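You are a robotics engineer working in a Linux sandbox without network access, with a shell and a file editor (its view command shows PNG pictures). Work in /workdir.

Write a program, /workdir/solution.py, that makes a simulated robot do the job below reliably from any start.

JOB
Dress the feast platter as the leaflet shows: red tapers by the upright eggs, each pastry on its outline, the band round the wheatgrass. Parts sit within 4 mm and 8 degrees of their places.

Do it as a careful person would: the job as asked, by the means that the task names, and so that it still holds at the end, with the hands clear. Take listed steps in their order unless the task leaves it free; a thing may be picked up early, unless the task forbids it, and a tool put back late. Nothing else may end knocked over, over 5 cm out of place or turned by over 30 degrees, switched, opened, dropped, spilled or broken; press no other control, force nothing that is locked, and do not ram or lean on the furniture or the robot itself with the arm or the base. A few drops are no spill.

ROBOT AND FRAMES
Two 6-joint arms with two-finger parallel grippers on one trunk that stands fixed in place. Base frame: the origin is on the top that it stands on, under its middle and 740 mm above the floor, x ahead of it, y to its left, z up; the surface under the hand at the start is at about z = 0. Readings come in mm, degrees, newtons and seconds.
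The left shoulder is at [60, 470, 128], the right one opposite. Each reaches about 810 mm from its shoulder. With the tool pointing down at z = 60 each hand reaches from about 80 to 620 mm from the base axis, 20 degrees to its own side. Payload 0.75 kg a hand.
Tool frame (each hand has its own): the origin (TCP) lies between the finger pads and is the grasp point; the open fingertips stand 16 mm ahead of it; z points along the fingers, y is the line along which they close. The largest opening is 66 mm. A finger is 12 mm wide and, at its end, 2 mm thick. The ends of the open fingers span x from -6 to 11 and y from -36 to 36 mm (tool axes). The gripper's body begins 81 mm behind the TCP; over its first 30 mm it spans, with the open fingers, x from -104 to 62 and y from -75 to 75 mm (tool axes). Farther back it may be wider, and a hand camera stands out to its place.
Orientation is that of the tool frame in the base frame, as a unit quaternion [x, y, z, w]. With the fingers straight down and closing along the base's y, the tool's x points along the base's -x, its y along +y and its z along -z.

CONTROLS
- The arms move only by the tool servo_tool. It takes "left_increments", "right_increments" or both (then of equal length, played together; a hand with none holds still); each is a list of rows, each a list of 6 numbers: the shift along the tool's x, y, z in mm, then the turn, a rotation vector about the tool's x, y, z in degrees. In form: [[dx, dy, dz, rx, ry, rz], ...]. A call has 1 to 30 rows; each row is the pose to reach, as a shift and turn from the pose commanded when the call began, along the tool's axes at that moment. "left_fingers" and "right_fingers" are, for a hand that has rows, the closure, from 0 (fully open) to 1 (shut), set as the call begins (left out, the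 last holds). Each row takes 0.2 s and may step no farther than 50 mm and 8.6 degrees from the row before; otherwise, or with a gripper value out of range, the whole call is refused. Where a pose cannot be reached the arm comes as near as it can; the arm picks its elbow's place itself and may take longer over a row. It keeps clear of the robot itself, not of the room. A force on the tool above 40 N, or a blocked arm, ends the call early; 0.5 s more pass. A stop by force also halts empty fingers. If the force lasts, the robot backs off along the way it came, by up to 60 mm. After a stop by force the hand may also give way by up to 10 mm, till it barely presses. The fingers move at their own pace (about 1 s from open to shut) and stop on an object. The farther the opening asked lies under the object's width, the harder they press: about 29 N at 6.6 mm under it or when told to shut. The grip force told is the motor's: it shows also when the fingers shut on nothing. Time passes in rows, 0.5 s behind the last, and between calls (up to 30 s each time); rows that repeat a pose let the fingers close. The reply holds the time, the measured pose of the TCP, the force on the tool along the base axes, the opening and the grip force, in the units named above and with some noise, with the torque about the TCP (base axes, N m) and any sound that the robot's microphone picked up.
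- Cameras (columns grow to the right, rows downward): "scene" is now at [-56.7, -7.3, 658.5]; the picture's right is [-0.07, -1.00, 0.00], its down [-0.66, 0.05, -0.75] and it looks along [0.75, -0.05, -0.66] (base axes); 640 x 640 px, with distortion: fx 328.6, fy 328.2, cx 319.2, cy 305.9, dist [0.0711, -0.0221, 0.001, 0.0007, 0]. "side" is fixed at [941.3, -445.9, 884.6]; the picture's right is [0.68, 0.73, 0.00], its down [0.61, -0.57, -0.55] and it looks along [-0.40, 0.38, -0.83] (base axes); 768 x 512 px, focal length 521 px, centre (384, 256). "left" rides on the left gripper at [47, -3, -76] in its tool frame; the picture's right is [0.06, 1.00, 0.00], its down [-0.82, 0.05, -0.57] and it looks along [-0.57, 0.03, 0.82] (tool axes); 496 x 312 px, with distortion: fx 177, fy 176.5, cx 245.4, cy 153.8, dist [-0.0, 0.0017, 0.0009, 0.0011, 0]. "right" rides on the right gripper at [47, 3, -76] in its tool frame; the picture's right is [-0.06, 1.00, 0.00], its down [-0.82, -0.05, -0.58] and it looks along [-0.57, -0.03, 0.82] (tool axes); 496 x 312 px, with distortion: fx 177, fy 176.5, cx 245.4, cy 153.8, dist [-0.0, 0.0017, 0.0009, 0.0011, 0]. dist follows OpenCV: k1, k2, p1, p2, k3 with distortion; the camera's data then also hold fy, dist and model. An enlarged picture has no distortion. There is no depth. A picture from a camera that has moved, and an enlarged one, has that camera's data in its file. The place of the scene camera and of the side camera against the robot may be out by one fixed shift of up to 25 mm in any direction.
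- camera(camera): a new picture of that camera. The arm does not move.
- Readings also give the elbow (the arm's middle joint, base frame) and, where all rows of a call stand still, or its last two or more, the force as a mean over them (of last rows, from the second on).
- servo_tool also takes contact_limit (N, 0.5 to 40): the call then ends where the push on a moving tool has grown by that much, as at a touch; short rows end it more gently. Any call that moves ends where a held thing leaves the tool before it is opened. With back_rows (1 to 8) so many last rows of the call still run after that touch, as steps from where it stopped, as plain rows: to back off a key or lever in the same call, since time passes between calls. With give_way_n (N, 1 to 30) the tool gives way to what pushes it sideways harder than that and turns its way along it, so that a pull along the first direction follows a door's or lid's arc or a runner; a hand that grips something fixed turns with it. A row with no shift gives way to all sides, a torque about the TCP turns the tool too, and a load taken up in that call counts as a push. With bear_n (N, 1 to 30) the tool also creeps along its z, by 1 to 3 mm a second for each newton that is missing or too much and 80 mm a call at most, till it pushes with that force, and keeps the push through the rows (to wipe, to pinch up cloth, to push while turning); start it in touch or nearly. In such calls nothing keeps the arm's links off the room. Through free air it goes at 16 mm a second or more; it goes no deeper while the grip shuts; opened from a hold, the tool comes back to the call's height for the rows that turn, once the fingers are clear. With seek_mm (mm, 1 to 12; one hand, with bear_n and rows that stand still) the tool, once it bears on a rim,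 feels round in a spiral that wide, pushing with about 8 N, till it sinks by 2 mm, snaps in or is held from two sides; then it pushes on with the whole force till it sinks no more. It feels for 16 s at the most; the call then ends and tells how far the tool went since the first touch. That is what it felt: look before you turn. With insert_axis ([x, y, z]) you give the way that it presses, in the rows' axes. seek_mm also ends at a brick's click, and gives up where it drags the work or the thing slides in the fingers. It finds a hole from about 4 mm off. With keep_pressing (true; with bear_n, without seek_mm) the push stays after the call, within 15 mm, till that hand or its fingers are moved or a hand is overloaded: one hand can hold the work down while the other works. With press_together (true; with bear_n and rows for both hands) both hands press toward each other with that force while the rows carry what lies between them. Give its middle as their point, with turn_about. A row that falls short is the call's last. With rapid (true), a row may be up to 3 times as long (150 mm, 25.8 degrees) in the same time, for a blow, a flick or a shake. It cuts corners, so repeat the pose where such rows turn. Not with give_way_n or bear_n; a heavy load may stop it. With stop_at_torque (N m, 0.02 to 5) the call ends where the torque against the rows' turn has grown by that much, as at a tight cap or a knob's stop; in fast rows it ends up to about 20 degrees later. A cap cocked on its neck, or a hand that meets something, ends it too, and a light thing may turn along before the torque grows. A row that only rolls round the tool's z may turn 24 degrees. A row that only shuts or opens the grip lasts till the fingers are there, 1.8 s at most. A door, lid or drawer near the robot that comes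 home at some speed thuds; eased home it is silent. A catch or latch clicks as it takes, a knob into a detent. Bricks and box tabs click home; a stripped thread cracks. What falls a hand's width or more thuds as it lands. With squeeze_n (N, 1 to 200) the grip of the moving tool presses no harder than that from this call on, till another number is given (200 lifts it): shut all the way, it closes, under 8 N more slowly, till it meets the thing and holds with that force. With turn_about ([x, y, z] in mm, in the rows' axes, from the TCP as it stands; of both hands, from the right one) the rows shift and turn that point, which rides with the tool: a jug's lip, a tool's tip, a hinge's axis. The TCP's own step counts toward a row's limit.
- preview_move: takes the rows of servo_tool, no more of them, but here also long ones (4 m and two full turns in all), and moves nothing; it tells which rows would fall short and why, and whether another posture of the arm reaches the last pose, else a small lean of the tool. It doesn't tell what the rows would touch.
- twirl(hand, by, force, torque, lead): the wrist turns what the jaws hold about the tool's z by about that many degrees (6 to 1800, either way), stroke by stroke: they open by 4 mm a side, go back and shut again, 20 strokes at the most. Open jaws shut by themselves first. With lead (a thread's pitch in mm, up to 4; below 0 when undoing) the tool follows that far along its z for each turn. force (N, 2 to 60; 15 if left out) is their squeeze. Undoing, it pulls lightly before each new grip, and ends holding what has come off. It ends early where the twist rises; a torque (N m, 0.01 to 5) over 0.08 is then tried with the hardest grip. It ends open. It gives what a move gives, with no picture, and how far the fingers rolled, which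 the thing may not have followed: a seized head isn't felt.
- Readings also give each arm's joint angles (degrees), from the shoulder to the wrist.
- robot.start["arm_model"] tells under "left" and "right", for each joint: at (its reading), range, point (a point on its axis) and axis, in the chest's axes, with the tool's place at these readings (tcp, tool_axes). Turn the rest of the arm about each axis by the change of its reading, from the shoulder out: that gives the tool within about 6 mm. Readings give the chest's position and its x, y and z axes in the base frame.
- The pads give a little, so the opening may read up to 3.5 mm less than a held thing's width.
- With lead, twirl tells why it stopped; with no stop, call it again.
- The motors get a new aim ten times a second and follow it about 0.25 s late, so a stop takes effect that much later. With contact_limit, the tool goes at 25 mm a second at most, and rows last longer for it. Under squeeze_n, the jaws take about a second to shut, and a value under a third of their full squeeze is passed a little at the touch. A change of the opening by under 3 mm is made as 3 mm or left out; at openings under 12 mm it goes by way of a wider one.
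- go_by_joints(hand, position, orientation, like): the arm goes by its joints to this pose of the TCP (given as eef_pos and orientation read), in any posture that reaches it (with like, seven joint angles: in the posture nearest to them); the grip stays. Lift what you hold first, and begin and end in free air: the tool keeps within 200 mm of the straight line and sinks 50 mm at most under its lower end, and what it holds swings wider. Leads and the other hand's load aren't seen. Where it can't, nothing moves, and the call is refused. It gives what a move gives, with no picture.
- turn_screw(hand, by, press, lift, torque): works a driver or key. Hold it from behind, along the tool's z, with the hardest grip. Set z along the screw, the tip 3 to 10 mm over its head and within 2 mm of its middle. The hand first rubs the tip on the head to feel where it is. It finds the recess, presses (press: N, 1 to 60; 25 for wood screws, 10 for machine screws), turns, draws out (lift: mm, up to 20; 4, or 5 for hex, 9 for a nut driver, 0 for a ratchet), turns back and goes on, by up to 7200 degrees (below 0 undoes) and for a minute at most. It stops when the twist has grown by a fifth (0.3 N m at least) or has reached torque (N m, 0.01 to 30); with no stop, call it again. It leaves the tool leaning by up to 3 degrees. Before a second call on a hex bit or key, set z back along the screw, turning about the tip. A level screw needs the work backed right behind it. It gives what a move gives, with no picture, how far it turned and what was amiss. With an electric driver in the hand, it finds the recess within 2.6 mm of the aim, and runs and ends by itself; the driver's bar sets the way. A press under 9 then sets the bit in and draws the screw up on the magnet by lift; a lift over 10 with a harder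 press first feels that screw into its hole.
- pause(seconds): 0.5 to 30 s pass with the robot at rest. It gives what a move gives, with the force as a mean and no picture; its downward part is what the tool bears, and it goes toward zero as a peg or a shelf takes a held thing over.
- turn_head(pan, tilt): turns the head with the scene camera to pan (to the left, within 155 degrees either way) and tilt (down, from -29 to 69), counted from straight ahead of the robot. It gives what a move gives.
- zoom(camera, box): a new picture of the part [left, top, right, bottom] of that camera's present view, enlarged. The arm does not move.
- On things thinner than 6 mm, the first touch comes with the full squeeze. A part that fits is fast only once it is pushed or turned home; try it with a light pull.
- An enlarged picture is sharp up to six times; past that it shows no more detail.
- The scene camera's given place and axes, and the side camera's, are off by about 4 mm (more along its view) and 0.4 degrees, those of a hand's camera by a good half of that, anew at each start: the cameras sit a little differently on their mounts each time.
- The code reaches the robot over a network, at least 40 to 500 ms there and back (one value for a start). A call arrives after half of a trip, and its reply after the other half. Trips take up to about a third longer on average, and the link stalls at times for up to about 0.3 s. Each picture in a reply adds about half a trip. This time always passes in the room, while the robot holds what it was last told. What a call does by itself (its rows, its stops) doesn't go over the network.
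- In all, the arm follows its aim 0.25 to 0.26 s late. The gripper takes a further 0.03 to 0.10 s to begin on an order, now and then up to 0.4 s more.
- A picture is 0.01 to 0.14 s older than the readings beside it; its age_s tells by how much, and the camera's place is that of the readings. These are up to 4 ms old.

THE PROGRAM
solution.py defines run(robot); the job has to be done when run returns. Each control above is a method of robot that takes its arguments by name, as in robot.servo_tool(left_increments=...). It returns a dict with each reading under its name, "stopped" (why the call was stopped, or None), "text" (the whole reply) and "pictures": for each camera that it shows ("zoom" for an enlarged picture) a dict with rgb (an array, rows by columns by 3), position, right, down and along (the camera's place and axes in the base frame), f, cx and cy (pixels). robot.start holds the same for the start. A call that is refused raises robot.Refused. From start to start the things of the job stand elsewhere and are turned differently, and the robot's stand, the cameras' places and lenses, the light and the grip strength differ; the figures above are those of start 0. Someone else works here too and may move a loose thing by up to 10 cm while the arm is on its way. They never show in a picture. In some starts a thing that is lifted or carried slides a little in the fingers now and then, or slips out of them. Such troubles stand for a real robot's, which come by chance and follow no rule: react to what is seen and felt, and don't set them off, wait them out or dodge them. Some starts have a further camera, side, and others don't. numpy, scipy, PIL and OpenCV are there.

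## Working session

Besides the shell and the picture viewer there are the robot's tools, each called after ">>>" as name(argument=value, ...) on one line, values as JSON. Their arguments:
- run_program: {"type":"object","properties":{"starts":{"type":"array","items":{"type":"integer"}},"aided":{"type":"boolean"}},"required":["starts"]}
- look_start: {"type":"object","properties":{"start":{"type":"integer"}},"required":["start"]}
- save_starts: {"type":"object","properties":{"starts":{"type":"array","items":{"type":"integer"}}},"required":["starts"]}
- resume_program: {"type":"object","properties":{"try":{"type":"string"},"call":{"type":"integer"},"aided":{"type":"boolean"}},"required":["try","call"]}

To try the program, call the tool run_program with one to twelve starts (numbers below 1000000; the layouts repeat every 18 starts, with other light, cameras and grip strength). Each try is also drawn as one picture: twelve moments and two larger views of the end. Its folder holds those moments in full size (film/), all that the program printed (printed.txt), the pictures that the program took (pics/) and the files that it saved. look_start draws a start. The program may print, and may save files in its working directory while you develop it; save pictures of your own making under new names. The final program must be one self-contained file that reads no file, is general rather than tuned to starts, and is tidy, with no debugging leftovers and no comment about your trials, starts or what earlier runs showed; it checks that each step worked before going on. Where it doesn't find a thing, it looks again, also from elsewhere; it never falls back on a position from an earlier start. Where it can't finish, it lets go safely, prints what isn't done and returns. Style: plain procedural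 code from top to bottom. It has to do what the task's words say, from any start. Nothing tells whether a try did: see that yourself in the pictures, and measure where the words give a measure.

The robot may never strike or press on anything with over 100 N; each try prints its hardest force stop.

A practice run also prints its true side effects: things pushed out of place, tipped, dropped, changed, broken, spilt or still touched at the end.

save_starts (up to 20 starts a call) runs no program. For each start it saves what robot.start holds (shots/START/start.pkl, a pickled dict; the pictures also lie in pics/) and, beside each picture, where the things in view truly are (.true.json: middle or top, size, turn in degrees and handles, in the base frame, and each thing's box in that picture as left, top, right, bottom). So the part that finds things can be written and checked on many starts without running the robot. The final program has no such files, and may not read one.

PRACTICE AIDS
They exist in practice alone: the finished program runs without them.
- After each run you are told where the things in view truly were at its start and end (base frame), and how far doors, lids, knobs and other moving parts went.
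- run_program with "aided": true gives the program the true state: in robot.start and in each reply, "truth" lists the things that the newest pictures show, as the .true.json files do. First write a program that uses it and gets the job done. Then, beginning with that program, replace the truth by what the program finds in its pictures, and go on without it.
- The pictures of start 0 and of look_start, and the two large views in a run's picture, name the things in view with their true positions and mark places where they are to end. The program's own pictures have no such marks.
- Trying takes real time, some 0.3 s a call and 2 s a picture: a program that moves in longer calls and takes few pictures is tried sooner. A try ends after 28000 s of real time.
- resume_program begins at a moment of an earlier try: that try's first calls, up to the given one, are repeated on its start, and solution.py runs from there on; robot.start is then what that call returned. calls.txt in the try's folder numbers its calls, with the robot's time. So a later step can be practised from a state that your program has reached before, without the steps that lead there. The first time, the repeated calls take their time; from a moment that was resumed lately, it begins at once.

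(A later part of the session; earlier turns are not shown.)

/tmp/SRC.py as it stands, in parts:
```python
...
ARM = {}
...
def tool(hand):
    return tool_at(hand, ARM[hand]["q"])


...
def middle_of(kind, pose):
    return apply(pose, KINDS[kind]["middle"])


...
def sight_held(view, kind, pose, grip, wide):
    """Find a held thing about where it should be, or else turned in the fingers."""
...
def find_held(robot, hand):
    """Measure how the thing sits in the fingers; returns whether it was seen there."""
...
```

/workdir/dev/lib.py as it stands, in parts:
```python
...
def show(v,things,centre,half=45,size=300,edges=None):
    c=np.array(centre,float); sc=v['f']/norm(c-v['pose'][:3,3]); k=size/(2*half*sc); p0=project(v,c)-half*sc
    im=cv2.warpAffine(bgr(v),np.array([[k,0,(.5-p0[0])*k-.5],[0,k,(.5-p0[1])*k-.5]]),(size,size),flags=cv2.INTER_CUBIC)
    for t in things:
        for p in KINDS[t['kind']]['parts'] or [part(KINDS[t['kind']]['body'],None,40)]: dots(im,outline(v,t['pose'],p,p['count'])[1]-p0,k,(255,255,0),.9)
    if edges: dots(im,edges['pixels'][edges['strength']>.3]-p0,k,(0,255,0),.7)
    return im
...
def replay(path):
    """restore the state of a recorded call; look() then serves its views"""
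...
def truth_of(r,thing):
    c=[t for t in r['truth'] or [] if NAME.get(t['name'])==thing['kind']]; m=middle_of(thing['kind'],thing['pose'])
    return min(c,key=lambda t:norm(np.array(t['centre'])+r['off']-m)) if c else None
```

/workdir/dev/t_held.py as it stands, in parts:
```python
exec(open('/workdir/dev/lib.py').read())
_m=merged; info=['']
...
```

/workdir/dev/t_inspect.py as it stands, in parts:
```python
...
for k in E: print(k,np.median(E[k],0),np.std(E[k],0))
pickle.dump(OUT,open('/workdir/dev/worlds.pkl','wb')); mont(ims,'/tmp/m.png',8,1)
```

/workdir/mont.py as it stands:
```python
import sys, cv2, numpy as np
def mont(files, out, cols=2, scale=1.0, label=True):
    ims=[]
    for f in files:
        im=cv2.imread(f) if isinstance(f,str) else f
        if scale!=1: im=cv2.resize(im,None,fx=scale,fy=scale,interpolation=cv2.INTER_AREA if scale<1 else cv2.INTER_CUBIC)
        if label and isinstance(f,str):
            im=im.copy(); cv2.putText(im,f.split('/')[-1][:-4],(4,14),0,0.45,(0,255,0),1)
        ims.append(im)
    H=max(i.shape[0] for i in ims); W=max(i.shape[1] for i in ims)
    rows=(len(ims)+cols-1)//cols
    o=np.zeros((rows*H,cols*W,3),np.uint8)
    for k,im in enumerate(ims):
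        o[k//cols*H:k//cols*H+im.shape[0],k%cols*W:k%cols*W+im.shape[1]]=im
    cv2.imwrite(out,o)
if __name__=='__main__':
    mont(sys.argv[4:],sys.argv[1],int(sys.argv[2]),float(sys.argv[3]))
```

```bash
cd /workdir && cat runs/013_start0/log.txt | cut -c1-190
```

```text
   7/  3   11s platter [516.  -52.9] off [-6.  -5.9  0. ]
  15/ 11   11s survey missing {} | 
  36/ 21   68s calibrated left [-0.5  0.4 -0.2  0.9 -1.   1.6]
  39/ 24   68s survey missing {} | 
  60/ 34  117s calibrated right [ 0.5 -0.2 -0.1 -0.8  0.5  2.2]
  63/ 37  117s survey missing {} | 
  63/ 37  117s ADVANCE ('pot',)
  63/ 37  117s  plan pot [ 488.7 -394.1   10.2] ('lean 25 25 open 66 66 final 1', [[1.4, 1.7], [0.0, 0.0]])
  65/ 38  122s  inspect True change [ 0.3 -0.6  0.3 -0.6 -0.5  3.3]  err [ 1.5  0.1 -4.8] tilt 1/0
  65/ 38  122s  plan pot [ 488.9 -394.7   10.5] ('lean 24 25 open 66 66 final 1', [[1.1, 1.7], [0.0, 0.0]])
  67/ 38  127s   settle [0.1 0.1 0.5] n 0 F [ 1.4 -0.7  3.5]
  68/ 38  129s   settle [0.3 0.4 0.7] n 0 F [ 2.3 -1.1  3.3]
  69/ 38  132s   fingers {'right': (0.0, 55.8, 8.0)}
  71/ 39  135s   held True s0.34/1.0 gap 55.8 moved [ 0.2  0.  -0.2] [0.1 0.8 0.5]  err [ 1.8  0.8 -5.1] tilt 1/0
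  71/ 39  135s  plan pot [ 488.4 -394.9   96.2] ('lean 24 24 open None 66 final 1', [[0.0, 1.9], [0.0, 0.0]])
  74/ 41  140s   held True s0.51/0.5 gap 55.8 moved [-0.7 -0.   0.3] [-0.2 -0.1 -1.3]  err [ 0.1 -0.2 -5.9] tilt 1/1
  77/ 41  146s   settle [ 0.3 -0.4  1.2] n 2 F [-11.5  -8.6  -2.1]
  78/ 42  146s   held True s0.56/0.5 gap 55.8 moved [-0.2 -0.   0.1] [-0.1  0.3 -0.9]  err [-0.  -0.2 -6.2] tilt 1/0
  78/ 42  146s   lower 12 True [ 0.7 -0.3  1.1] 0.8 deg
  80/ 42  148s   settle [-0.  -0.4 -0.2] n 1 F [5.1 2.8 2.1]
  81/ 43  148s   held True s0.46/0.5 gap 55.8 moved [ 0.4  0.1 -0.2] [-0.3  0.2 -0.9]  err [-0.1 -0.2 -5.6] tilt 1/1
  81/ 43  148s   lower 3.5 True [ 0.6 -0.   0.1] 0.9 deg
  82/ 43  150s   fingers {'right': (66.0, 66.0, 0.0)}
  87/ 46  159s survey missing {} | pot 0.4/1
  90/ 49  159s survey missing {} | pot 0.4/1
  90/ 49  159s ADVANCE ('band',)
  90/ 49  159s  plan band [ 525.  -307.1   10.3] ('lean 21 20 open 66.0 66.0 final 1', [[1.3, 1.6], [0.0, 0.0]])
  92/ 50  166s  inspect True change [-1.   0.4  0.4  0.4  0.5 -0.6]  err [ 1.1  0.1 -0.5] tilt 1/0
  92/ 50  166s  plan band [ 524.  -306.8   10.7] ('lean 21 20 open 66.0 66.0 final 1', [[1.0, 1.6], [0.0, 0.0]])
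  94/ 50  169s   settle [-0.1  0.5  1.6] n 0 F [2.9 0.9 3.1]
  98/ 50  174s   settle [ 0.4 -0.6 -0.5] n 3 F [ 6.9  1.6 -0.6]
  99/ 50  177s   fingers {'right': (0.0, 54.7, 3.9)}
 102/ 52  180s   held True r0.66/1.0 s0.53/0.9 gap 54.7 moved [-1.1  0.5  0. ] [-0.3 -4.1 -1.7]  err [ 1.4  0.4 -1.6] tilt 2/1
 102/ 52  180s  plan band [ 523.8 -305.5   86.6] ('lean 22 24 open None 66.0 final 1', [[0.0, 3.1], [0.0, 0.0]])
 106/ 55  186s   held True r0.68/1.0 s0.70/0.5 gap 54.7 moved [ 1.1 -0.1 -1.4] [1.4 1.5 0.2]  err [0.7 0.3 0.4] tilt 2/3
 107/ 55  188s   settle [ 0.3 -0.3 -0.2] n 0 F [14.  11.   3.1]
 109/ 57  188s   held True r0.64/1.0 s0.74/0.5 gap 54.7 moved [-0.3  0.1 -0. ] [0.2 0.3 0.6]  err [0.2 0.5 0.5] tilt 1/1
 109/ 57  188s   lower 69 True [ 0.2 -0.5 -0.3] 0.7 deg
 112/ 57  194s   settle [-1.5 -0.8 -2.1] n 2 F [-6.1 -4.2 -1.3]
 114/ 59  194s   held True s0.71/0.2 gap 56.1 moved [ 1.1  0.1 -1.1] [-0.2  1.1 -0.3]  err [ 0.8 -0.1 -2.3] tilt 1/0
 114/ 59  194s   lower 2.5 True [-1.1 -0.  -0.6] 1.0 deg
 115/ 59  197s   fingers {'right': (66.0, 66.0, 0.1)}
 120/ 62  205s survey missing {} | pot 0.4/1 ban 1.9/1
 123/ 65  205s survey missing {} | pot 0.4/1 ban 1.9/1
 123/ 65  205s ADVANCE ('red taper', 'yellow taper')
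 123/ 65  205s  plan red taper [ 381.9 -292.5   10.1] ('lean 9 10 open 31 31 final 1', [[0.3, 0.3], [0.0, 0.0]])
 125/ 66  211s  inspect True change [-0.3 -0.  -0.1  0.3  0.1  2.8]  err [ 1.9 -1.3 -1.7] tilt 1/0
 125/ 66  211s  plan red taper [ 381.6 -292.5   10.1] ('lean 9 10 open 31 31 final 1', [[0.1, 0.3], [0.0, 0.0]])
 127/ 66  215s   settle [ 0.1  1.  -0.7] n 0 F [1.7 0.4 2.5]
 128/ 66  217s   settle [-0.7  0.3 -1.1] n 0 F [1.6 0.4 3.2]
 129/ 66  220s   fingers {'right': (0.0, 11.2, 7.3)}
 132/ 68  223s   held True r0.51/1.0 s0.76/0.7 gap 11.2 moved [ 1.1  0.1 -0.3] [-1.  -0.3 -0.2]  err [ 0.8 -1.1 -1.1] tilt 1/0
 132/ 68  223s  plan red taper [ 381.8 -291.6   70.7] ('lean 9 10 open None 31 final 1', [[0.0, 1.2], [0.0, 0.0]])
 137/ 71  232s   held True r0.54/0.9 s0.64/0.3 gap 11.2 moved [ 0.3 -0.1 -0.5] [ 0.9 -0.3 -0. ]  err [ 1.1  0.3 -0.7] tilt 1/1
 138/ 71  235s   settle [ 0.6 -0.   1.2] n 0 F [-1.9 -3.3  2.1]
 140/ 73  235s   held True r0.53/0.9 s0.80/0.3 gap 11.2 moved [-3.1 -0.4  1.9] [ 1.  -3.3  0.5]  err [-2.1 -0.1 -2. ] tilt 3/1
 143/ 73  239s   settle [-0.5  0.1 -0.1] n 2 F [-2.5 -2.9 -3.2]
 145/ 75  239s   held True s0.66/0.2 gap 11.2 moved [ 2.4  0.3 -1.8] [-1.1  5.7 -0.5]  err [-0.4  0.1 -1.6] tilt 6/4
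 148/ 75  243s   settle [0.2 0.6 1.3] n 2 F [3.3 2.4 2.2]
 150/ 77  243s   held True r0.54/0.9 s0.72/0.2 gap 11.2 moved [ 2.3  0.9 -0.3] [-0.4 -0.4  0.1]  err [ 2.4 -0.3 -0.9] tilt 0/1
 150/ 77  243s   lower 22 False [ 2.4 -0.   1.8] 0.4 deg
 150/ 77  243s  plan red taper [453.4 -52.6  27.8] ('lean 9 9 open None 31 final 1', [[0.0, 0.4], [0.0, 0.0]])
 154/ 80  246s   held True r0.61/0.9 s0.63/0.3 gap 11.2 moved [-1.  -0.7 -0. ] [ 0.7 -2.7 -0.1]  err [ 0.8  0.3 -0.9] tilt 3/1
 157/ 80  251s   settle [ 0.3  0.3 -0.2] n 2 F [ 4.   4.7 -0.1]
 159/ 82  251s   held True r0.50/0.9 s0.69/0.2 gap 11.2 moved [ 1.4  0.2 -1.1] [-0.6  1.4 -0.5]  err [ 2.4 -0.3  0.5] tilt 2/2
 165/ 82  258s   settle [ 0.3 -0.  -0.5] n 5 F [6.9 8.1 0.5]
 167/ 84  258s   held True r0.53/0.9 s0.75/0.3 gap 11.2 moved [-2.7 -0.6  2.4] [ 0.2 -1.1  0. ]  err [-0.3 -0.4 -2.1] tilt 1/1
 170/ 84  262s   settle [-0.5 -0.2  0.7] n 2 F [-3.1 -4.  -3. ]
 172/ 86  262s   held True r0.48/0.9 s0.71/0.3 gap 11.2 moved [ 2.2  0.7 -1.5] [0.1 1.5 0.3]  err [ 1.6 -0.7 -0.2] tilt 1/1
 172/ 86  262s   lower 22 False [2.5 0.  2.6] 1.2 deg
 172/ 86  262s  plan red taper [453.5 -52.5  28.6] ('lean 11 10 open None 31 final 1', [[0.0, 0.4], [0.0, 0.0]])
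 176/ 89  264s   held True r0.61/1.0 s0.69/0.3 gap 11.2 moved [-1.4 -0.6  1. ] [ 0.3 -1.3 -0.3]  err [ 0.3  0.2 -1.7] tilt 2/1
 177/ 89  267s   settle [ 0.4 -0.5  0.6] n 0 F [0.7 0.4 2.8]
 179/ 91  267s   held True r0.48/0.9 s0.76/0.3 gap 11.2 moved [-2.9 -0.9  0. ] [ 1.1 -4.   0.2]  err [-2.5  0.1 -2.7] tilt 4/1
 181/ 91  270s   settle [ 0.1 -0.3 -1.5] n 1 F [-2.2 -2.9 -4.2]
 183/ 93  270s   held True s0.68/0.3 gap 11.2 moved [-1.4 -0.4  1.3] [ 0.8 -3.3  0.5]  err [-2.8  0.3 -4.8] tilt 4/4
 186/ 93  274s   settle [-0.3 -0.6 -0.8] n 2 F [-3.7 -4.2 -3.9]
 188/ 95  274s   held True s0.60/0.2 gap 11.2 moved [ 3.5  0.7 -2.5] [-2.3  7.8 -1.2]  err [-0.7  0.3 -1. ] tilt 8/8
 188/ 95  274s   lower 22 False [ 8.5 -0.9  3.2] 8.2 deg
 188/ 95  274s  plan red taper [459.4 -53.4  29.2] ('lean 18 10 open None 31 final 1', [[0.0, 0.4], [0.0, 0.0]])
 192/ 98  276s   held True r0.50/0.9 s0.62/0.3 gap 11.2 moved [ 1.   0.4 -0.3] [ 0.7 -2.   0.2]  err [ 1.2  0.3 -0.5] tilt 2/1
 195/ 98  281s   settle [ 0.6 -0.   1.4] n 2 F [-5.8 -6.6 -2.7]
 197/100  281s   held True r0.46/0.9 s0.73/0.3 gap 11.2 moved [-3.3 -1.  -0. ] [ 1.1 -4.9  0.6]  err [-2.8  0.4 -1. ] tilt 5/2
 202/100  288s   settle [ 0.  -0.6  0.2] n 4 F [-4.9 -6.1 -3.2]
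 204/102  288s   held True s0.59/0.2 gap 11.2 moved [-1.8 -0.5  1.6] [ 1.3 -3.7  1. ]  err [-4.2  0.2 -3.7] tilt 4/7
 204/102  288s   lower 22 False [-4.3  0.1 -1.8] 4.2 deg
 204/102  288s LET GO <run_path>.Trouble: the red taper could not be lined up
 204/102  288s  plan red taper [446.7 -52.4  24.2] ('lean 17 21 open None 31 final 1', [[0.0, 0.8], [0.0, 0.0]])
 209/105  297s   held True s0.59/0.4 gap 11.2 moved [4.4 1.5 1.8] [-2.8  8.8 -1.9]  err [ 3.5 -0.5 -2.7] tilt 10/11
 209/105  297s   lower 22 False [  2.7 -13.6  36.6] 9.5 deg
 209/105  297s  plan red taper [ 572.7 -583.6   58.6] ('lean 22 12 open None 31 final 1', [[0.0, 0.3], [0.0, 0.0]])
 213/108  299s   held True r0.45/1.0 s0.56/0.4 gap 11.2 moved [-0.1  0.5 -2.5] [-0.5  0.  -0.2]  err [ 2.8  0.  -1.2] tilt 1/2
 216/108  304s   settle [ 0.5 -0.4  0.3] n 2 F [1.1 0.  0.2]
 218/110  304s   held True r0.53/0.9 s0.61/0.4 gap 11.2 moved [-0.2  0.1 -0.9] [ 0.3 -0.7 -0.2]  err [2.2 0.9 0.4] tilt 1/2
 218/110  304s   lower 22 True [0.1 0.4 1.1] 0.6 deg
 219/110  306s   settle [-0.1 -0.6 -0.1] n 0 F [ 1.5 -0.7  3.4]
 221/112  306s   held True r0.54/0.9 s0.60/0.4 gap 11.2 moved [-0.3 -0.2  0.3] [ 0.3  0.4 -0.2]  err [ 2.1  0.4 -0.2] tilt 0/2
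 221/112  306s   lower 4 True [ 0.4 -0.5 -0.4] 0.3 deg
 222/112  309s   fingers {'right': (31.0, 30.9, 0.0)}
 224/112  313s   fingers {'right': (38.9, 39.1, 0.1)}
 230/115  321s survey missing {} | pot 0.4/1 ban 1.9/1
 230/115  321s ADVANCE ('red taper', 'yellow taper')
 230/115  321s  plan red taper [ 435.2 -367.2   10.1] ('lean 9 10 open 31 31 final 1', [[0.3, 0.3], [0.0, 0.0]])
 232/116  326s  inspect True change [ 1.  -1.   0.  -0.3 -0.8 -5.4]  err [ 2.7 -1.5 -1.6] tilt 2/0
 232/116  326s  plan red taper [ 436.1 -368.3   10.2] ('lean 8 10 open 31 31 final 1', [[0.1, 0.3], [0.0, 0.0]])
 234/116  330s   settle [ 0.4 -0.6 -0.2] n 0 F [ 1.9 -0.3  3.2]
 235/116  331s   settle [ 0.6 -0.2 -0.6] n 0 F [ 1.8 -0.1  2.4]
 236/116  335s   fingers {'right': (0.0, 11.2, 11.8)}
 239/118  337s   held True r0.61/1.0 s0.66/0.8 gap 11.2 moved [ 1.4 -0.2 -0.5] [-0.7  0.  -0.6]  err [ 1.6 -0.1 -1. ] tilt 2/1
 239/118  337s  plan red taper [ 435.1 -367.5   70.8] ('lean 8 10 open None 31 final 1', [[0.0, 1.2], [0.0, 0.0]])
 244/121  347s   held True r0.53/1.0 s0.68/0.3 gap 11.2 moved [0.5 0.  0. ] [0.5 1.  0. ]  err [ 0.5 -0.4 -1.5] tilt 1/2
 245/121  350s   settle [-0.7  0.3  0.1] n 0 F [-1.1 -0.2  2. ]
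 247/123  350s   held True r0.51/1.0 s0.85/0.3 gap 11.2 moved [-2.8 -0.4  2.8] [ 0.   0.2 -0.5]  err [-2.   0.3 -4.8] tilt 0/1
 253/123  358s   settle [0.7 0.8 2.6] n 5 F [-0.1  0.8  0.1]
 255/125  358s   held True r0.45/0.9 s0.82/0.3 gap 11.2 moved [ 2.4  0.6 -2. ] [-0.3  0.9 -0.5]  err [ 0.7 -0.1 -1.8] tilt 1/1
 256/125  359s   settle [-0.7 -0.3  0.3] n 0 F [-2.4 -2.   2.1]
 258/127  359s   held True r0.51/1.0 s0.87/0.3 gap 11.2 moved [-1.9 -0.6  2.3] [ 0.6 -1.4 -0.1]  err [-1.4 -0.6 -4.9] tilt 2/1
 258/127  359s   lower 22 False [-3.6  0.  -2.2] 1.6 deg
 258/127  359s  plan red taper [447.4 -52.5  23.8] ('lean 8 9 open None 31 final 1', [[0.0, 0.3], [0.0, 0.0]])
 262/130  362s   held True r0.46/1.0 s0.60/0.3 gap 11.2 moved [ 1.6  0.3 -2.9] [-0.5  0.1 -0.2]  err [-0.2 -0.1 -1.6] tilt 1/1
 268/130  370s   settle [-0.2 -0.3 -1.2] n 5 F [7.4 8.6 1.8]
 270/132  370s   held True s0.75/0.3 gap 11.2 moved [-1.8 -0.2  1.4] [ 1.2 -2.7  0.5]  err [-1.7  0.1 -3.6] tilt 3/1
 271/132  372s   settle [-0.2 -0.5 -1.4] n 0 F [12.2 13.5 -0.3]
 273/134  372s   held True s0.74/0.2 gap 11.2 moved [-1.3 -0.4  1.4] [ 0.9 -3.1  0.5]  err [-2.   0.1 -4.7] tilt 3/3
 274/134  374s   settle [ 0.6 -0.6 -1.2] n 0 F [11.8 13.2  0.3]
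 276/136  374s   held True s0.60/0.2 gap 11.2 moved [ 3.   0.6 -2.4] [-1.9  7.  -0.8]  err [ 0.2 -0.3 -1.8] tilt 7/7
 276/136  374s   lower 22 False [ 8.5 -1.   2.2] 7.0 deg
 276/136  374s  plan red taper [459.5 -53.5  28.2] ('lean 15 8 open None 31 final 1', [[0.0, 0.3], [0.0, 0.0]])
 280/139  376s   held True r0.54/1.0 s0.66/0.3 gap 11.2 moved [ 0.7  0.  -0.8] [ 0.3 -1.9 -0.1]  err [ 0.5 -0.4 -1. ] tilt 2/1
 283/139  381s   settle [0.1 0.2 0. ] n 2 F [-4.3 -4.6 -3.5]
 285/141  381s   held True r0.47/1.0 s0.70/0.2 gap 11.2 moved [ 1.8  0.8 -1.4] [ 0.   0.9 -0.2]  err [1.9 0.2 0.9] tilt 1/1
 287/141  384s   settle [-0.  -0.5 -0.4] n 1 F [4.4 4.4 2.1]
 289/143  384s   held True r0.49/1.0 s0.74/0.2 gap 11.2 moved [ 1.2  0.2 -0.5] [-0.3  1.6 -0.2]  err [ 3.9 -0.3  1.5] tilt 2/1
 291/143  387s   settle [-0.7 -0.2  1.2] n 1 F [-1.7 -1.1  1.3]
 293/145  387s   held True r0.51/1.0 s0.82/0.2 gap 11.2 moved [-2.3 -0.8  1.7] [ 0.5 -3.   0.1]  err [ 1.  -0.5 -0.4] tilt 3/1
 293/145  387s   lower 22 False [-5.2 -0.  -0.6] 3.0 deg
 293/145  387s  plan red taper [445.8 -52.5  25.4] ('lean 7 10 open None 31 final 1', [[0.0, 0.4], [0.0, 0.0]])
 297/148  389s   held True r0.55/0.9 s0.75/0.2 gap 11.2 moved [ 0.  -0.1 -0.7] [ 0.1 -0.8 -0.1]  err [ 1.5 -0.4  0.1] tilt 1/1
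 302/148  397s   settle [ 0.4 -0.1  0.3] n 4 F [5.  5.8 0.4]
 304/150  397s   held True r0.51/1.0 s0.70/0.2 gap 11.2 moved [-1.1  0.1  1.1] [-0.   0.7 -0.1]  err [ 0.8 -0.1 -1.8] tilt 1/2
 304/150  397s   lower 22 True [ 0.1 -0.3 -1. ] 0.5 deg
 305/150  399s   settle [-0.2  0.2  1.1] n 0 F [2.4 1.6 3.5]
 307/152  399s   held False  gap 11.2 moved [ 0. -0.  0.] [ 0.  0. -0.]  err [ 0.8 -0.5 -1.7] tilt 0/2
 307/152  399s   lower 4 True [-0.2  0.2  1.1] 0.2 deg
 308/152  402s   fingers {'right': (31.0, 30.9, 0.0)}
 318/159  413s survey missing {'red taper': 1} | pot 0.4/1 ban 1.9/1
 318/159  413s ADVANCE ('red taper', 'yellow taper')
 318/159  413s  plan red taper [ 381.4 -441.6   10. ] ('lean 10 10 open 31 31 final 1', [[0.3, 0.3], [0.0, 0.0]])
 320/160  426s  inspect True change [ 0.1 -0.3 -0.   0.2 -0.1 -6.8]  err [ 2.1 -1.  -1.8] tilt 0/0
 320/160  426s  plan red taper [ 381.4 -441.9   10. ] ('lean 10 10 open 31 31 final 1', [[0.1, 0.3], [0.0, 0.0]])
 322/160  430s   settle [ 0.5 -0.9 -0.8] n 0 F [ 1.4 -0.8  4.2]
 323/160  431s   settle [ 0.3  0.4 -1. ] n 0 F [ 0.8 -0.3  3.9]
 324/160  435s   fingers {'right': (0.0, 11.2, 11.2)}
 327/162  438s   held True r0.62/1.0 s0.71/0.7 gap 11.2 moved [ 1.4  0.2 -0.5] [ 0.  -1.2 -0.3]  err [ 1.4 -0.5 -1.3] tilt 2/1
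 327/162  438s  plan red taper [ 382.1 -442.9   71.4] ('lean 9 11 open None 31 final 1', [[0.0, 1.2], [0.0, 0.0]])
 332/165  448s   held True r0.48/1.0 s0.46/0.3 gap 11.2 moved [-0.2 -0.2 -0.1] [ 0.5 -0.1  0.3]  err [ 1.2 -0.4 -1.7] tilt 0/1
 338/165  456s   settle [ 10.8 -11.4  -2.1] n 5 F [ 2.5 -3.7  3.6]
 340/167  456s   held True r0.51/1.0 s0.87/0.2 gap 11.2 moved [ 0.4 -0.4 -0.3] [-1.   0.3 -0.5]  err [ 0.1 -0.3 -1.5] tilt 2/2
 346/167  464s   settle [  9.9 -10.1   0.1] n 5 F [ -9.6 -14.5  -2.5]
 348/169  464s   held True r0.52/0.9 s0.86/0.2 gap 11.2 moved [-0.5  0.1 -0.7] [ 0.1 -1.   0.1]  err [ 0.3  0.4 -1. ] tilt 1/1
 354/169  471s   settle [10.2 -9.8  0.9] n 5 F [6.6 3.1 4. ]
 356/171  471s   held True r0.50/1.0 s0.85/0.2 gap 11.2 moved [-0.3 -0.2  0.1] [ 0.   0.3 -0.2]  err [ 0.8 -0.1 -1.1] tilt 1/2
 356/171  471s   lower 22 False [10.2 -9.6  0.7] 0.5 deg
 356/171  471s  plan red taper [461.2 -62.1  26.7] ('lean 12 12 open None 31 final 1', [[0.0, 0.5], [0.0, 0.0]])
 358/172  474s   platter moved [-0.1  0.5 -0.1]
 360/174  474s   held True r0.49/1.0 s0.52/0.3 gap 11.2 moved [0.  0.1 0.7] [-0.   1.  -0.1]  err [ 1.1  0.2 -1. ] tilt 1/1
 366/174  482s   settle [10.  -9.3 -0. ] n 5 F [8.9 4.9 3.2]
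 368/176  482s   held True r0.51/0.9 s0.82/0.3 gap 11.2 moved [-0.1  0.2 -0.5] [-0.4  0.4 -0.5]  err [ 0.7 -0.4 -1.3] tilt 1/2
 374/176  489s   settle [ 9.9 -9.   0.2] n 5 F [9.6 5.3 6.6]
 376/178  489s   held True r0.52/1.0 s0.74/0.2 gap 11.2 moved [ 0.3 -0.   0.3] [ 0.1 -0.1 -0. ]  err [ 0.9  0.2 -0.8] tilt 0/1
 382/178  496s   settle [ 9.5 -9.1  0.3] n 5 F [6.4 2.9 4.6]
 384/180  496s   held True r0.46/1.0 s0.74/0.2 gap 11.2 moved [-0.1 -0.1 -0.2] [ 0.1  0.2 -0.1]  err [ 1.   0.2 -1.3] tilt 0/2
 384/180  496s   lower 22 False [ 9.5 -8.9  0.4] 0.5 deg
 384/180  496s  plan red taper [460.4 -60.8  26.4] ('lean 11 10 open None 31 final 1', [[0.0, 0.4], [0.0, 0.0]])
 388/183  499s   held True r0.55/1.0 s0.55/0.3 gap 11.2 moved [-0.2  0.   1.3] [-0.3  2.6 -0.5]  err [ 0.6  0.  -2.9] tilt 3/2
 394/183  508s   settle [ 1.4 -3.2 -3. ] n 5 F [ 2.2 -0.4 -5.5]
 396/185  508s   held True r0.45/0.9 gap 11.2 moved [-3.1  0.  -2.7] [ 0.2  7.5 -0.1]  err [-2.  -0.3 -0.4] tilt 7/17
 396/185  508s   lower 22 False [ 3.6 -2.6 -0.3] 7.3 deg
 396/185  508s  plan red taper [454.4 -54.3  25.7] ('lean 8 1 open None 31 final 0', [[0.0, 0.0, 0.1, 0.3], [0.0, 0.0, 0.0, 0.0]])
 401/188  520s   held True r0.60/1.0 s0.75/0.7 gap 11.2 moved [2.  0.  1.7] [-0.6  8.5  0.1]  err [ 2.9  0.4 -0.5] tilt 8/10
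 405/188  526s   settle [ 0.1  0.7 -0.1] n 3 F [-4.4 -0.1 -2.4]
 407/190  526s   held True r0.60/1.0 s0.65/0.4 gap 11.2 moved [ 1.   0.1 -0.1] [ 0.7  0.9 -0.5]  err [ 2.1  1.7 -0.9] tilt 2/2
 407/190  526s   lower 22 False [-1.2  1.9 -0.1] 2.0 deg
 407/190  526s LET GO <run_path>.Trouble: the red taper could not be lined up
 407/190  526s  plan red taper [ 478.8 -538.1   21.9] ('lean 10 9 open None 31 final 1', [[0.0, 0.1], [0.0, 0.0]])
 411/193  528s   held True r0.61/1.0 s0.69/0.4 gap 11.2 moved [ 0.2  0.1 -0.7] [ 0.1 -0.3 -0.2]  err [ 1.9  1.1 -1.5] tilt 0/1
 414/193  534s   settle [ 0.4  0.5 -0.1] n 2 F [-5.8 -0.1 -2.7]
 416/195  534s   held True r0.58/0.9 s0.64/0.4 gap 11.2 moved [-0.  -0.1  0.6] [-0.1  0.2 -0.3]  err [ 1.6  1.8 -1.5] tilt 1/1
 416/195  534s   lower 22 True [ 0.3  0.5 -0.7] 0.7 deg
 419/195  538s   settle [0.6 0.4 0.9] n 2 F [-6.2 -0.1 -2.4]
 421/197  538s   held True r0.55/1.0 s0.59/0.4 gap 11.2 moved [ 0.   0.  -0.6] [ 0.1 -0.1 -0.3]  err [ 1.9  1.  -0.3] tilt 1/1
 421/197  538s   lower 4 True [0.5 0.5 1.5] 0.9 deg
 422/197  541s   fingers {'right': (31.0, 31.3, 0.0)}
 424/197  545s   fingers {'right': (39.3, 39.1, 0.1)}
 434/204  550s survey missing {'red taper': 1} | pot 6.4/1 ban 1.9/1
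 434/204  550s ADVANCE ('red taper', 'yellow taper')
 434/204  550s  plan yellow taper [ 433.3 -291.3   10.1] ('lean 1 0 open 31 31 final 1', [[0.4, 0.4], [0.0, 0.0]])
 436/205  564s  inspect True change [ 2.3 -1.6  0.1 -0.6 -1.6 -5.3]  err [ 2.  -1.2 -1.6] tilt 2/0
 436/205  564s  plan yellow taper [ 435.6 -293.    10.2] ('lean 2 0 open 31 31 final 1', [[0.1, 0.4], [0.0, 0.0]])
 440/205  570s   settle [-0.8 -0.2  0. ] n 2 F [-4.7 -2.7 -1.5]
 444/205  575s   settle [ 0.3 -0.1  0.9] n 3 F [-4.7 -2.4 -2.7]
 445/205  578s   fingers {'right': (0.0, 11.2, 8.0)}
 448/207  581s   held True r0.53/1.0 s0.80/0.6 gap 11.2 moved [0.9 0.1 0.8] [-0.4 -0.4  0.2]  err [ 2.1 -0.6 -3.1] tilt 2/1
 448/207  581s  plan yellow taper [ 432.5 -290.9   66.7] ('lean 2 1 open None 31 final 1', [[0.0, 0.9], [0.0, 0.0]])
 452/210  586s   held True r0.50/1.0 s0.79/0.3 gap 11.2 moved [ 0.4  0.  -1.1] [0.3 0.3 0.4]  err [ 0.4 -0.3 -1.2] tilt 1/1
 456/210  592s   settle [0.5 0.5 1. ] n 3 F [-6.7 -5.6 -2.6]
 458/212  592s   held True r0.56/0.9 gap 11.2 moved [-3.9 -0.5 -0.7] [ 1.  -6.8  0.7]  err [-0.4 -3.4 -1. ] tilt 7/1
 464/212  600s   settle [-0.1 -0.2  0.3] n 5 F [-6.4 -4.6 -3.8]
 466/214  600s   held True r0.54/1.0 s0.58/0.3 gap 11.2 moved [4.4 0.4 0.2] [-0.9  6.7  0.7]  err [ 0.1  0.1 -2.1] tilt 7/8
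 469/214  604s   settle [-0.1 -0.  -1.2] n 2 F [8.9 7.  1.6]
 471/216  604s   held True r0.44/1.0 s0.65/0.3 gap 11.2 moved [-0.6  0.2  1.3] [-0.7  0.1  0.2]  err [ 0.3  0.3 -2.2] tilt 1/1
 471/216  604s   lower 22 True [ 0.6 -0.6 -2.4] 1.5 deg
 474/216  608s   settle [0.7 0.9 0.5] n 2 F [6.6 4.2 0.2]
 476/218  608s   held True r0.48/0.8 gap 11.2 moved [-0.9  0.1  0.3] [-0.1 -1.9  0.3]  err [ 0.4 -1.5 -2.5] tilt 2/0
 476/218  608s   lower 4 True [ 0.8 -1.4  0.3] 1.6 deg
 477/218  611s   fingers {'right': (31.0, 31.3, 0.1)}
 486/225  618s survey missing {'red taper': 1} | pot 6.9/2 yel 2.7/2 ban 1.9/1
 486/225  618s ADVANCE ('red taper', 'yellow taper')
 486/225  618s  plan red taper [ 571.6 -571.6    0.2] ('lean 9 10 open 31 31 final 1', [[0.4, 0.3], [0.0, 0.0]])
 488/226  632s  inspect True change [-4.8 -1.3  0.4 -1.2  4.9 -0.6]  err [ 4.1 -0.7 -1.4] tilt 3/0
 488/226  632s  plan red taper [ 575.3 -574.9    0.4] ('lean 7 10 open 31 31 final 1', [[0.1, 0.3], [0.0, 0.0]])
 490/226  637s   settle [0.2 1.3 0.3] n 0 F [2.8 0.1 2.7]
 496/226  644s   settle [ 0.4 -0.3  1.4] n 5 F [ 2.8 -0.5  0.6]
 497/226  647s   fingers {'right': (0.0, 11.2, 11.6)}
 500/228  650s   held True r0.49/1.0 s0.54/1.0 gap 11.2 moved [ 0.4 -0.2 -1.5] [ 0.8 -3.   0.5]  err [ 3.8 -0.6 -0. ] tilt 6/1
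 500/228  650s  plan red taper [ 576.3 -574.3   60. ] ('lean 7 13 open None 31 final 1', [[0.0, 1.3], [0.0, 0.0]])
 505/231  663s   held True s0.47/0.3 gap 11.2 moved [ 0.3 -0.5  0.8] [1.2 1.2 0.7]  err [-1.7  0.2 -1.6] tilt 2/6
 511/231  671s   settle [ 2.3 -0.4  0.7] n 5 F [4.9 3.8 1.1]
 513/233  671s   held True r0.55/1.0 s0.63/0.3 gap 11.2 moved [ 2.5  0.7 -0.4] [-2.2  6.1 -0.9]  err [ 0.6 -0.1 -0.2] tilt 5/7
 519/233  679s   settle [ 0.5 -1.8 -0.1] n 5 F [-0.6 -3.2 -0.5]
 521/235  679s   held False  gap 11.2 moved [ 0. -0.  0.] [ 0. -0.  0.]  err [ 1.3 -0.5 -0.9] tilt 2/15
 525/235  684s   settle [-0.7 -0.2 -0.4] n 3 F [-8.2 -8.3 -3.1]
 527/237  684s   held True r0.50/1.0 gap 11.2 moved [ 0.6 -0.2 -0.8] [-0.1 11.6 -0.1]  err [ 1.5 -0.3 -0.3] tilt 12/16
 527/237  684s   lower 22 False [8.1 2.2 1.4] 11.6 deg
 527/237  684s  plan red taper [459.  -49.3  27.4] ('lean 6 6 open None 31 final 1', [[0.0, 1.6], [0.0, 0.0]])
 532/240  693s   held True r0.72/1.0 s0.61/0.3 gap 11.2 moved [-0.1  0.3 -0.2] [-0.2  1.7  0.1]  err [-1.6 -0.7  0.1] tilt 2/4
 534/240  698s   settle [-0.5  0.1 -1.1] n 1 F [-3.5 -4.1 -3.9]
 536/242  698s   held True r0.56/1.0 s0.78/0.3 gap 11.2 moved [0.6 0.2 0. ] [ 0.   2.1 -0.3]  err [-2.7 -0.   0. ] tilt 2/2
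 538/242  700s   settle [0.1 0.6 0.5] n 1 F [-2.2 -3.3 -5. ]
 540/244  700s   held True r0.58/1.0 s0.71/0.3 gap 11.2 moved [0.5 0.7 1.5] [-0.6  5.9 -0. ]  err [-3.4 -0.3 -1.9] tilt 6/1
 540/244  700s   lower 22 False [-4.8  0.5 -0.9] 6.1 deg
 540/244  700s  plan red taper [446.  -51.   25.1] ('lean 10 16 open None 31 final 1', [[0.0, 0.4], [0.0, 0.0]])
 544/247  703s   held True r0.64/1.0 s0.62/0.3 gap 11.2 moved [-1.1 -0.9 -1.4] [ 0.8 -7.7 -0.5]  err [-2.4 -0.2 -1. ] tilt 8/5
 546/247  707s   settle [-0.4  0.4  0.2] n 1 F [2.7 3.1 3.7]
 548/249  707s   held True r0.58/1.0 s0.73/0.3 gap 11.2 moved [ 0.4  0.4 -0.1] [-0.4  3.2 -0.2]  err [-2.3 -0.1 -0.6] tilt 3/2
 550/249  710s   settle [-0.2  0.4 -1.3] n 1 F [ 2.5  1.9 -3.7]
 552/251  710s   held True r0.55/1.0 s0.68/0.3 gap 11.2 moved [-0.3 -0.5 -1.7] [ 0.4 -6.2 -0.2]  err [-2.7 -0.4  0.7] tilt 7/1
 552/251  710s   lower 22 False [4.4 0.9 0.7] 6.6 deg
 552/251  710s  plan red taper [455.2 -50.7  26.7] ('lean 12 5 open None 31 final 1', [[0.0, 1.5], [0.0, 0.0]])
 556/254  713s   held True r0.69/1.0 s0.53/0.4 gap 11.2 moved [ 0.8  0.2 -0.1] [-0.3  1.6  0.2]  err [-2.2 -0.6  1.5] tilt 2/5
 558/254  717s   settle [-0.3 -0.5  1.5] n 1 F [-3.2 -3.3 -3.8]
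 560/256  717s   held True r0.55/1.0 s0.81/0.3 gap 11.2 moved [0.2 0.6 0.2] [-0.   3.1 -0.2]  err [-4.  -0.1  1.5] tilt 3/4
 564/256  722s   settle [ 0.8 -0.3  0.1] n 3 F [ 1.7  2.9 -0.6]
 566/258  722s   held True r0.61/1.0 s0.71/0.3 gap 11.2 moved [-0.6 -0.4 -0.6] [ 0.6 -4.1 -0.3]  err [-3.3 -0.8  1.1] tilt 5/1
 567/258  724s   settle [-0.6  0.1  0.2] n 0 F [-12.2 -12.7  -3.4]
 569/260  724s   held True r0.56/1.0 s0.77/0.4 gap 11.2 moved [0.4 0.5 1.6] [-0.2  3.7 -0.2]  err [-3.1 -0.3 -0.2] tilt 4/5
 569/260  724s   lower 22 False [-3.6 -0.  -1.4] 3.6 deg
 569/260  724s LET GO <run_path>.Trouble: the red taper could not be lined up
 569/260  724s  plan red taper [447.2 -51.6  24.6] ('lean 6 9 open None 31 final 1', [[0.0, 0.3], [0.0, 0.0]])
 574/263  734s   held True r0.54/1.0 s0.60/0.7 gap 11.2 moved [-1.4 -1.   2. ] [-0.  -0.9 -0.8]  err [ 1.6  1.1 -1.5] tilt 1/1
 576/263  738s   settle [-0.2  0.1 -0.7] n 1 F [-2.6  1.1  0.3]
 578/265  738s   held True r0.58/1.0 s0.66/0.6 gap 11.2 moved [ 0.2  0.  -0.3] [ 0.1 -0.2 -0.3]  err [ 2.5  1.4 -1.3] tilt 0/2
 578/265  738s   lower 22 True [-0.4  0.2 -0.5] 0.4 deg
 579/265  740s   settle [-0.3  0.9 -0.8] n 0 F [ 1.5 -0.2  3.4]
 581/267  740s   held True r0.64/1.0 s0.64/0.5 gap 11.2 moved [-0.4  0.4 -1.5] [-0.2 -1.3 -0.2]  err [2.1 1.8 1. ] tilt 1/2
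 581/267  740s   lower 4 True [0.7 0.1 0.7] 1.3 deg
 582/267  743s   fingers {'right': (31.0, 31.3, 0.1)}
 584/267  746s   fingers {'right': (39.3, 39.1, 0.1)}
 594/274  752s survey missing {} | pot 7.7/3 yel 2.7/2 ban 1.9/1 red 58.9/90
 594/274  752s ADVANCE ('red taper', 'yellow taper')
 594/274  752s  plan red taper [ 570.8 -569.2    0.1] ('lean 9 10 open 31 31 final 1', [[0.4, 0.3], [0.0, 0.0]])
 596/275  764s  inspect True change [-3.8 -2.7  0.5 -3.2  3.7 -7.1]  err [ 4.7 -1.8 -1.4] tilt 4/0
 596/275  764s  plan red taper [ 574.1 -572.6    0.5] ('lean 6 10 open 31 31 final 1', [[0.1, 0.3], [0.0, 0.0]])
 598/275  769s   settle [-0.1  0.8  0.4] n 0 F [ 2.4 -0.1  3.6]
 599/275  771s   settle [ 0.1  0.9 -1.1] n 0 F [ 3.4 -0.1  3. ]
 600/275  774s   fingers {'right': (0.0, 11.2, 11.9)}
 603/277  777s   held True r0.54/1.0 s0.55/1.0 gap 11.2 moved [ 0.3 -0.1 -0. ] [ 0.2 -0.8  0.2]  err [ 4.7 -1.6 -0.8] tilt 5/1
 603/277  777s  plan red taper [ 574.6 -574.4   62.1] ('lean 6 11 open None 31 final 1', [[0.0, 1.3], [0.0, 0.0]])
 608/280  790s   held True r0.55/1.0 s0.64/0.3 gap 11.2 moved [2.4 0.2 0.4] [-0.3  4.7 -0.3]  err [-0.  -0.6 -1.5] tilt 4/5
 611/280  795s   settle [-0.2 -0.6 -0.1] n 2 F [-0.3 -0.1 -1.4]
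 613/282  795s   held True r0.56/1.0 s0.77/0.3 gap 11.2 moved [-2.  -0.6  2.7] [ 0.6 -1.6  0.1]  err [-1.3  0.1 -4.8] tilt 1/0
 619/282  802s   settle [0.3 1.1 2.8] n 5 F [-6.6 -9.1 -3.3]
 621/284  802s   held True r0.49/1.0 s0.84/0.2 gap 11.2 moved [ 2.1  0.4 -2.4] [-0.7  1.9 -0.3]  err [ 0.5 -0.3 -2.2] tilt 3/2
 623/284  805s   settle [-0.5  0.1  0.6] n 1 F [4.3 4.4 2.9]
 625/286  805s   held True r0.54/1.0 s0.80/0.3 gap 11.2 moved [-2.4 -0.7  2.5] [ 0.5 -1.6  0.1]  err [-1.8 -0.2 -4.9] tilt 2/0
 625/286  805s   lower 22 False [-3.9  0.4 -2.1] 1.7 deg
 625/286  805s  plan red taper [446.9 -51.2  23.9] ('lean 6 8 open None 31 final 1', [[0.0, 0.3], [0.0, 0.0]])
 629/289  807s   held True r0.49/1.0 s0.55/0.3 gap 11.2 moved [ 2.5  0.7 -2.7] [-0.2  0.6 -0.2]  err [ 0.2 -0.5 -1.6] tilt 1/1
 635/289  816s   settle [ 0.1 -0.3  0.9] n 5 F [-6.  -7.3 -2.3]
 637/291  816s   held True r0.52/1.0 s0.72/0.3 gap 11.2 moved [-2.9 -1.   2.2] [ 0.3 -1.7  0. ]  err [-1.8 -0.3 -5.4] tilt 2/1
 639/291  819s   settle [-0.5  0.6 -0.8] n 1 F [-1.9 -2.8 -5.3]
 641/293  819s   held True r0.49/1.0 s0.69/0.2 gap 11.2 moved [ 2.9  1.1 -2.9] [-0.5  2.2 -0.3]  err [ 1.  -0.3 -1.3] tilt 2/2
 645/293  824s   settle [-0.   0.4  0.4] n 3 F [5.5 5.7 0.2]
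 647/295  824s   held True r0.55/1.0 s0.72/0.3 gap 11.2 moved [-2.4 -0.8  2.7] [ 0.4 -1.8 -0. ]  err [-1.6  0.1 -4.3] tilt 2/1
 647/295  824s   lower 22 False [-3.6  0.6 -2.5] 1.6 deg
 647/295  824s  plan red taper [447.2 -50.9  23.5] ('lean 7 9 open None 31 final 1', [[0.0, 0.3], [0.0, 0.0]])
 651/298  826s   held True r0.46/1.0 s0.59/0.3 gap 11.2 moved [ 2.9  0.5 -2.3] [ 0.   0.4 -0.5]  err [ 0.6 -0.3 -1.7] tilt 0/2
 652/298  830s   settle [ 0.4  0.2 -0.4] n 0 F [1.8 2.7 3.4]
 654/300  830s   held True r0.55/1.0 s0.78/0.3 gap 11.2 moved [-3.  -0.5  2.3] [ 0.2 -1.  -0. ]  err [-1.6  0.3 -4.9] tilt 1/2
 655/300  831s   settle [-0.2  0.6  1.1] n 0 F [-6.3 -6.3 -3.9]
 657/302  831s   held True r0.45/0.9 s0.73/0.2 gap 11.2 moved [ 3.4  0.8 -2.7] [-0.4  1.4 -0. ]  err [ 1.7 -0.2 -1.5] tilt 1/3
 660/302  836s   settle [-0.1  0.1  1.1] n 2 F [-8.5 -9.6 -1.8]
 662/304  836s   held True r0.60/1.0 s0.74/0.3 gap 11.2 moved [-3.6 -0.8  3. ] [ 0.3 -1.1 -0.2]  err [-2.6 -0.4 -5.1] tilt 1/1
 662/304  836s   lower 22 False [-4.1  0.2 -2.3] 1.0 deg
 662/304  836s  plan red taper [446.7 -51.4  23.7] ('lean 8 9 open None 31 final 1', [[0.0, 0.3], [0.0, 0.0]])
 666/307  838s   held True r0.44/1.0 s0.59/0.3 gap 11.2 moved [ 3.2  0.7 -3.2] [-0.1  0.4 -0.6]  err [ 0.6  0.3 -1.4] tilt 1/2
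 667/307  841s   settle [ 0.2  0.  -0.8] n 0 F [2.  2.7 3. ]
 669/309  841s   held True r0.53/1.0 s0.75/0.3 gap 11.2 moved [-2.9 -0.7  2.4] [ 0.4 -1.1 -0.2]  err [-1.6 -0.5 -4.3] tilt 1/2
 672/309  845s   settle [-0.6 -0.5 -1.5] n 2 F [ 1.4  2.1 -2.4]
 674/311  845s   held True r0.48/1.0 s0.73/0.3 gap 11.2 moved [-2.  -0.8 -0.2] [ 0.9 -2.5 -0.2]  err [-3.8  0.5 -4.4] tilt 3/3
 676/311  848s   settle [ 0.5 -0.4  1.4] n 1 F [-2.2 -2.6 -3.5]
 678/313  848s   held True s0.58/0.3 gap 11.2 moved [-2.6 -0.6  2.2] [ 1.6 -4.8  0.9]  err [-6.   0.4 -7.1] tilt 5/6
 678/313  848s   lower 22 False [-5.4  0.1 -1.2] 4.8 deg
 678/313  848s END
```

View /workdir/runs/013_start0/film.png

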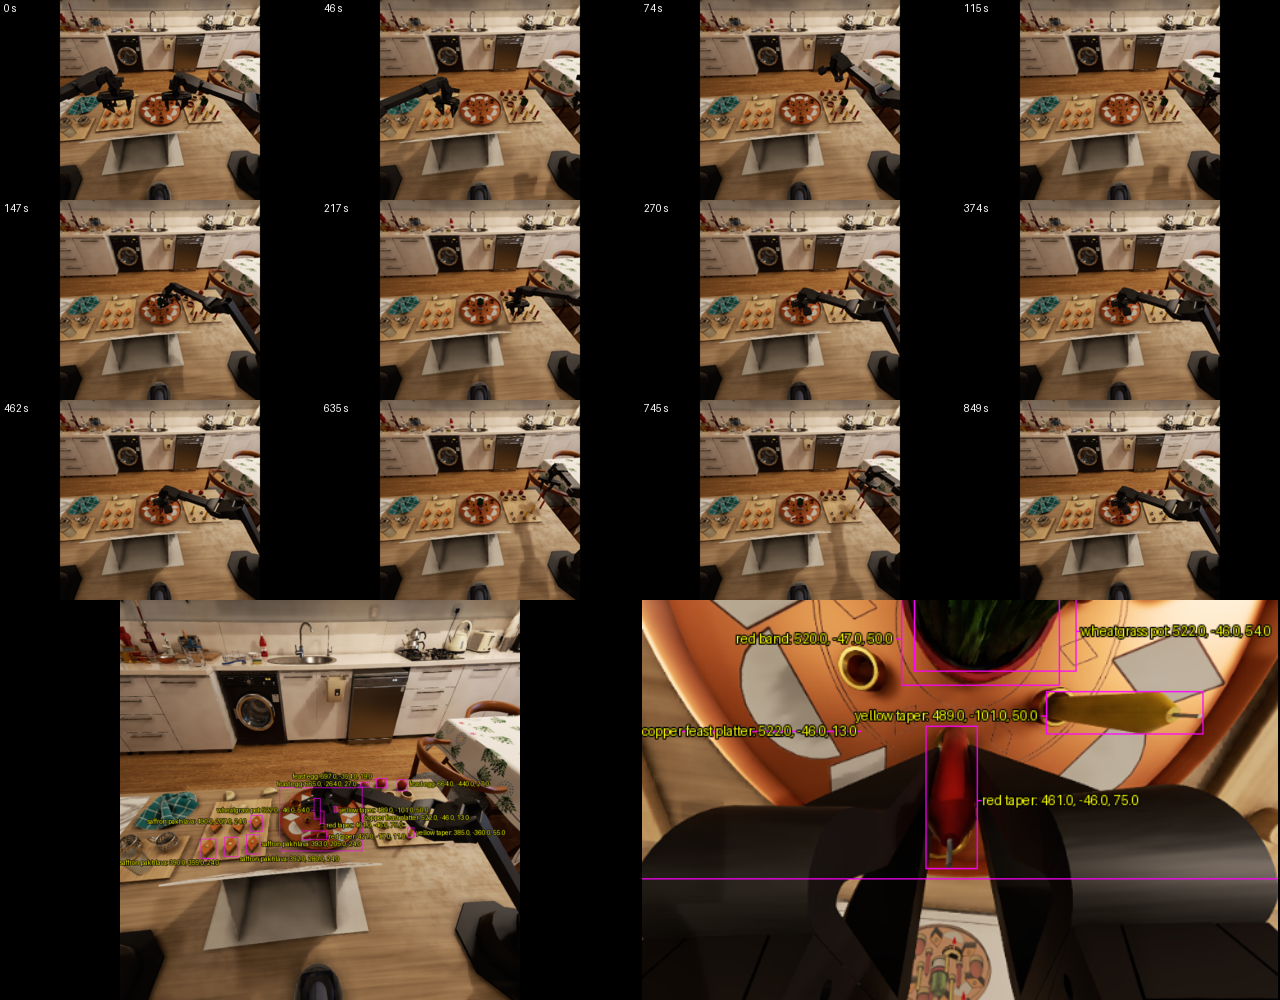

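```bash
cd /workdir && cat > /tmp/d2.py <<'EOF'
exec(open('/workdir/dev/lib.py').read())
run=sys.argv[1]; ims=[]
for n in sys.argv[2:]:
    p=glob.glob('runs/%s/rec%04d_find_held.pkl'%(run,int(n)))[0]
    r=replay(p); h=r['args'][0]; t=ARM[h]['held']; t['pose']=tool(h)@t['in_hand']
    find_held(None,h); tr=truth_of(r,t); k=t['kind']
    for v in r['views']:
        s=sight_held(v,k,t['pose'],tool(h),False)
        ims.append(show(v,[t],middle_of(k,t['pose']),60,400,s[0]['edges'] if s else None))
mont(ims,'/tmp/m.png',4,1)
EOF
ls runs/013_start0/rec* | sed 's/.*rec//' | head -40 | tr '\n' ' '; python3 /tmp/d2.py 013_start0 135 138 245 305
```

```text
0010_find_platter.pkl 0010_survey.pkl 0035_find_platter.pkl 0036_find_platter.pkl 0036_survey.pkl 0059_find_platter.pkl 0060_find_platter.pkl 0060_survey.pkl 0064_inspect.pkl 0070_find_held.pkl 0072_find_platter.pkl 0073_find_held.pkl 0077_find_held.pkl 0080_find_held.pkl 0084_find_platter.pkl 0084_survey.pkl 0087_find_platter.pkl 0087_survey.pkl 0091_inspect.pkl 0100_find_held.pkl 0103_find_platter.pkl 0104_find_held.pkl 0107_find_held.pkl 0112_find_held.pkl 0117_find_platter.pkl 0117_survey.pkl 0120_find_platter.pkl 0120_survey.pkl 0124_inspect.pkl 0130_find_held.pkl 0134_find_platter.pkl 0135_find_held.pkl 0138_find_held.pkl 0143_find_held.pkl 0148_find_held.pkl 0151_find_platter.pkl 0152_find_held.pkl 0157_find_held.pkl 0165_find_held.pkl 0170_find_held.pkl 
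```

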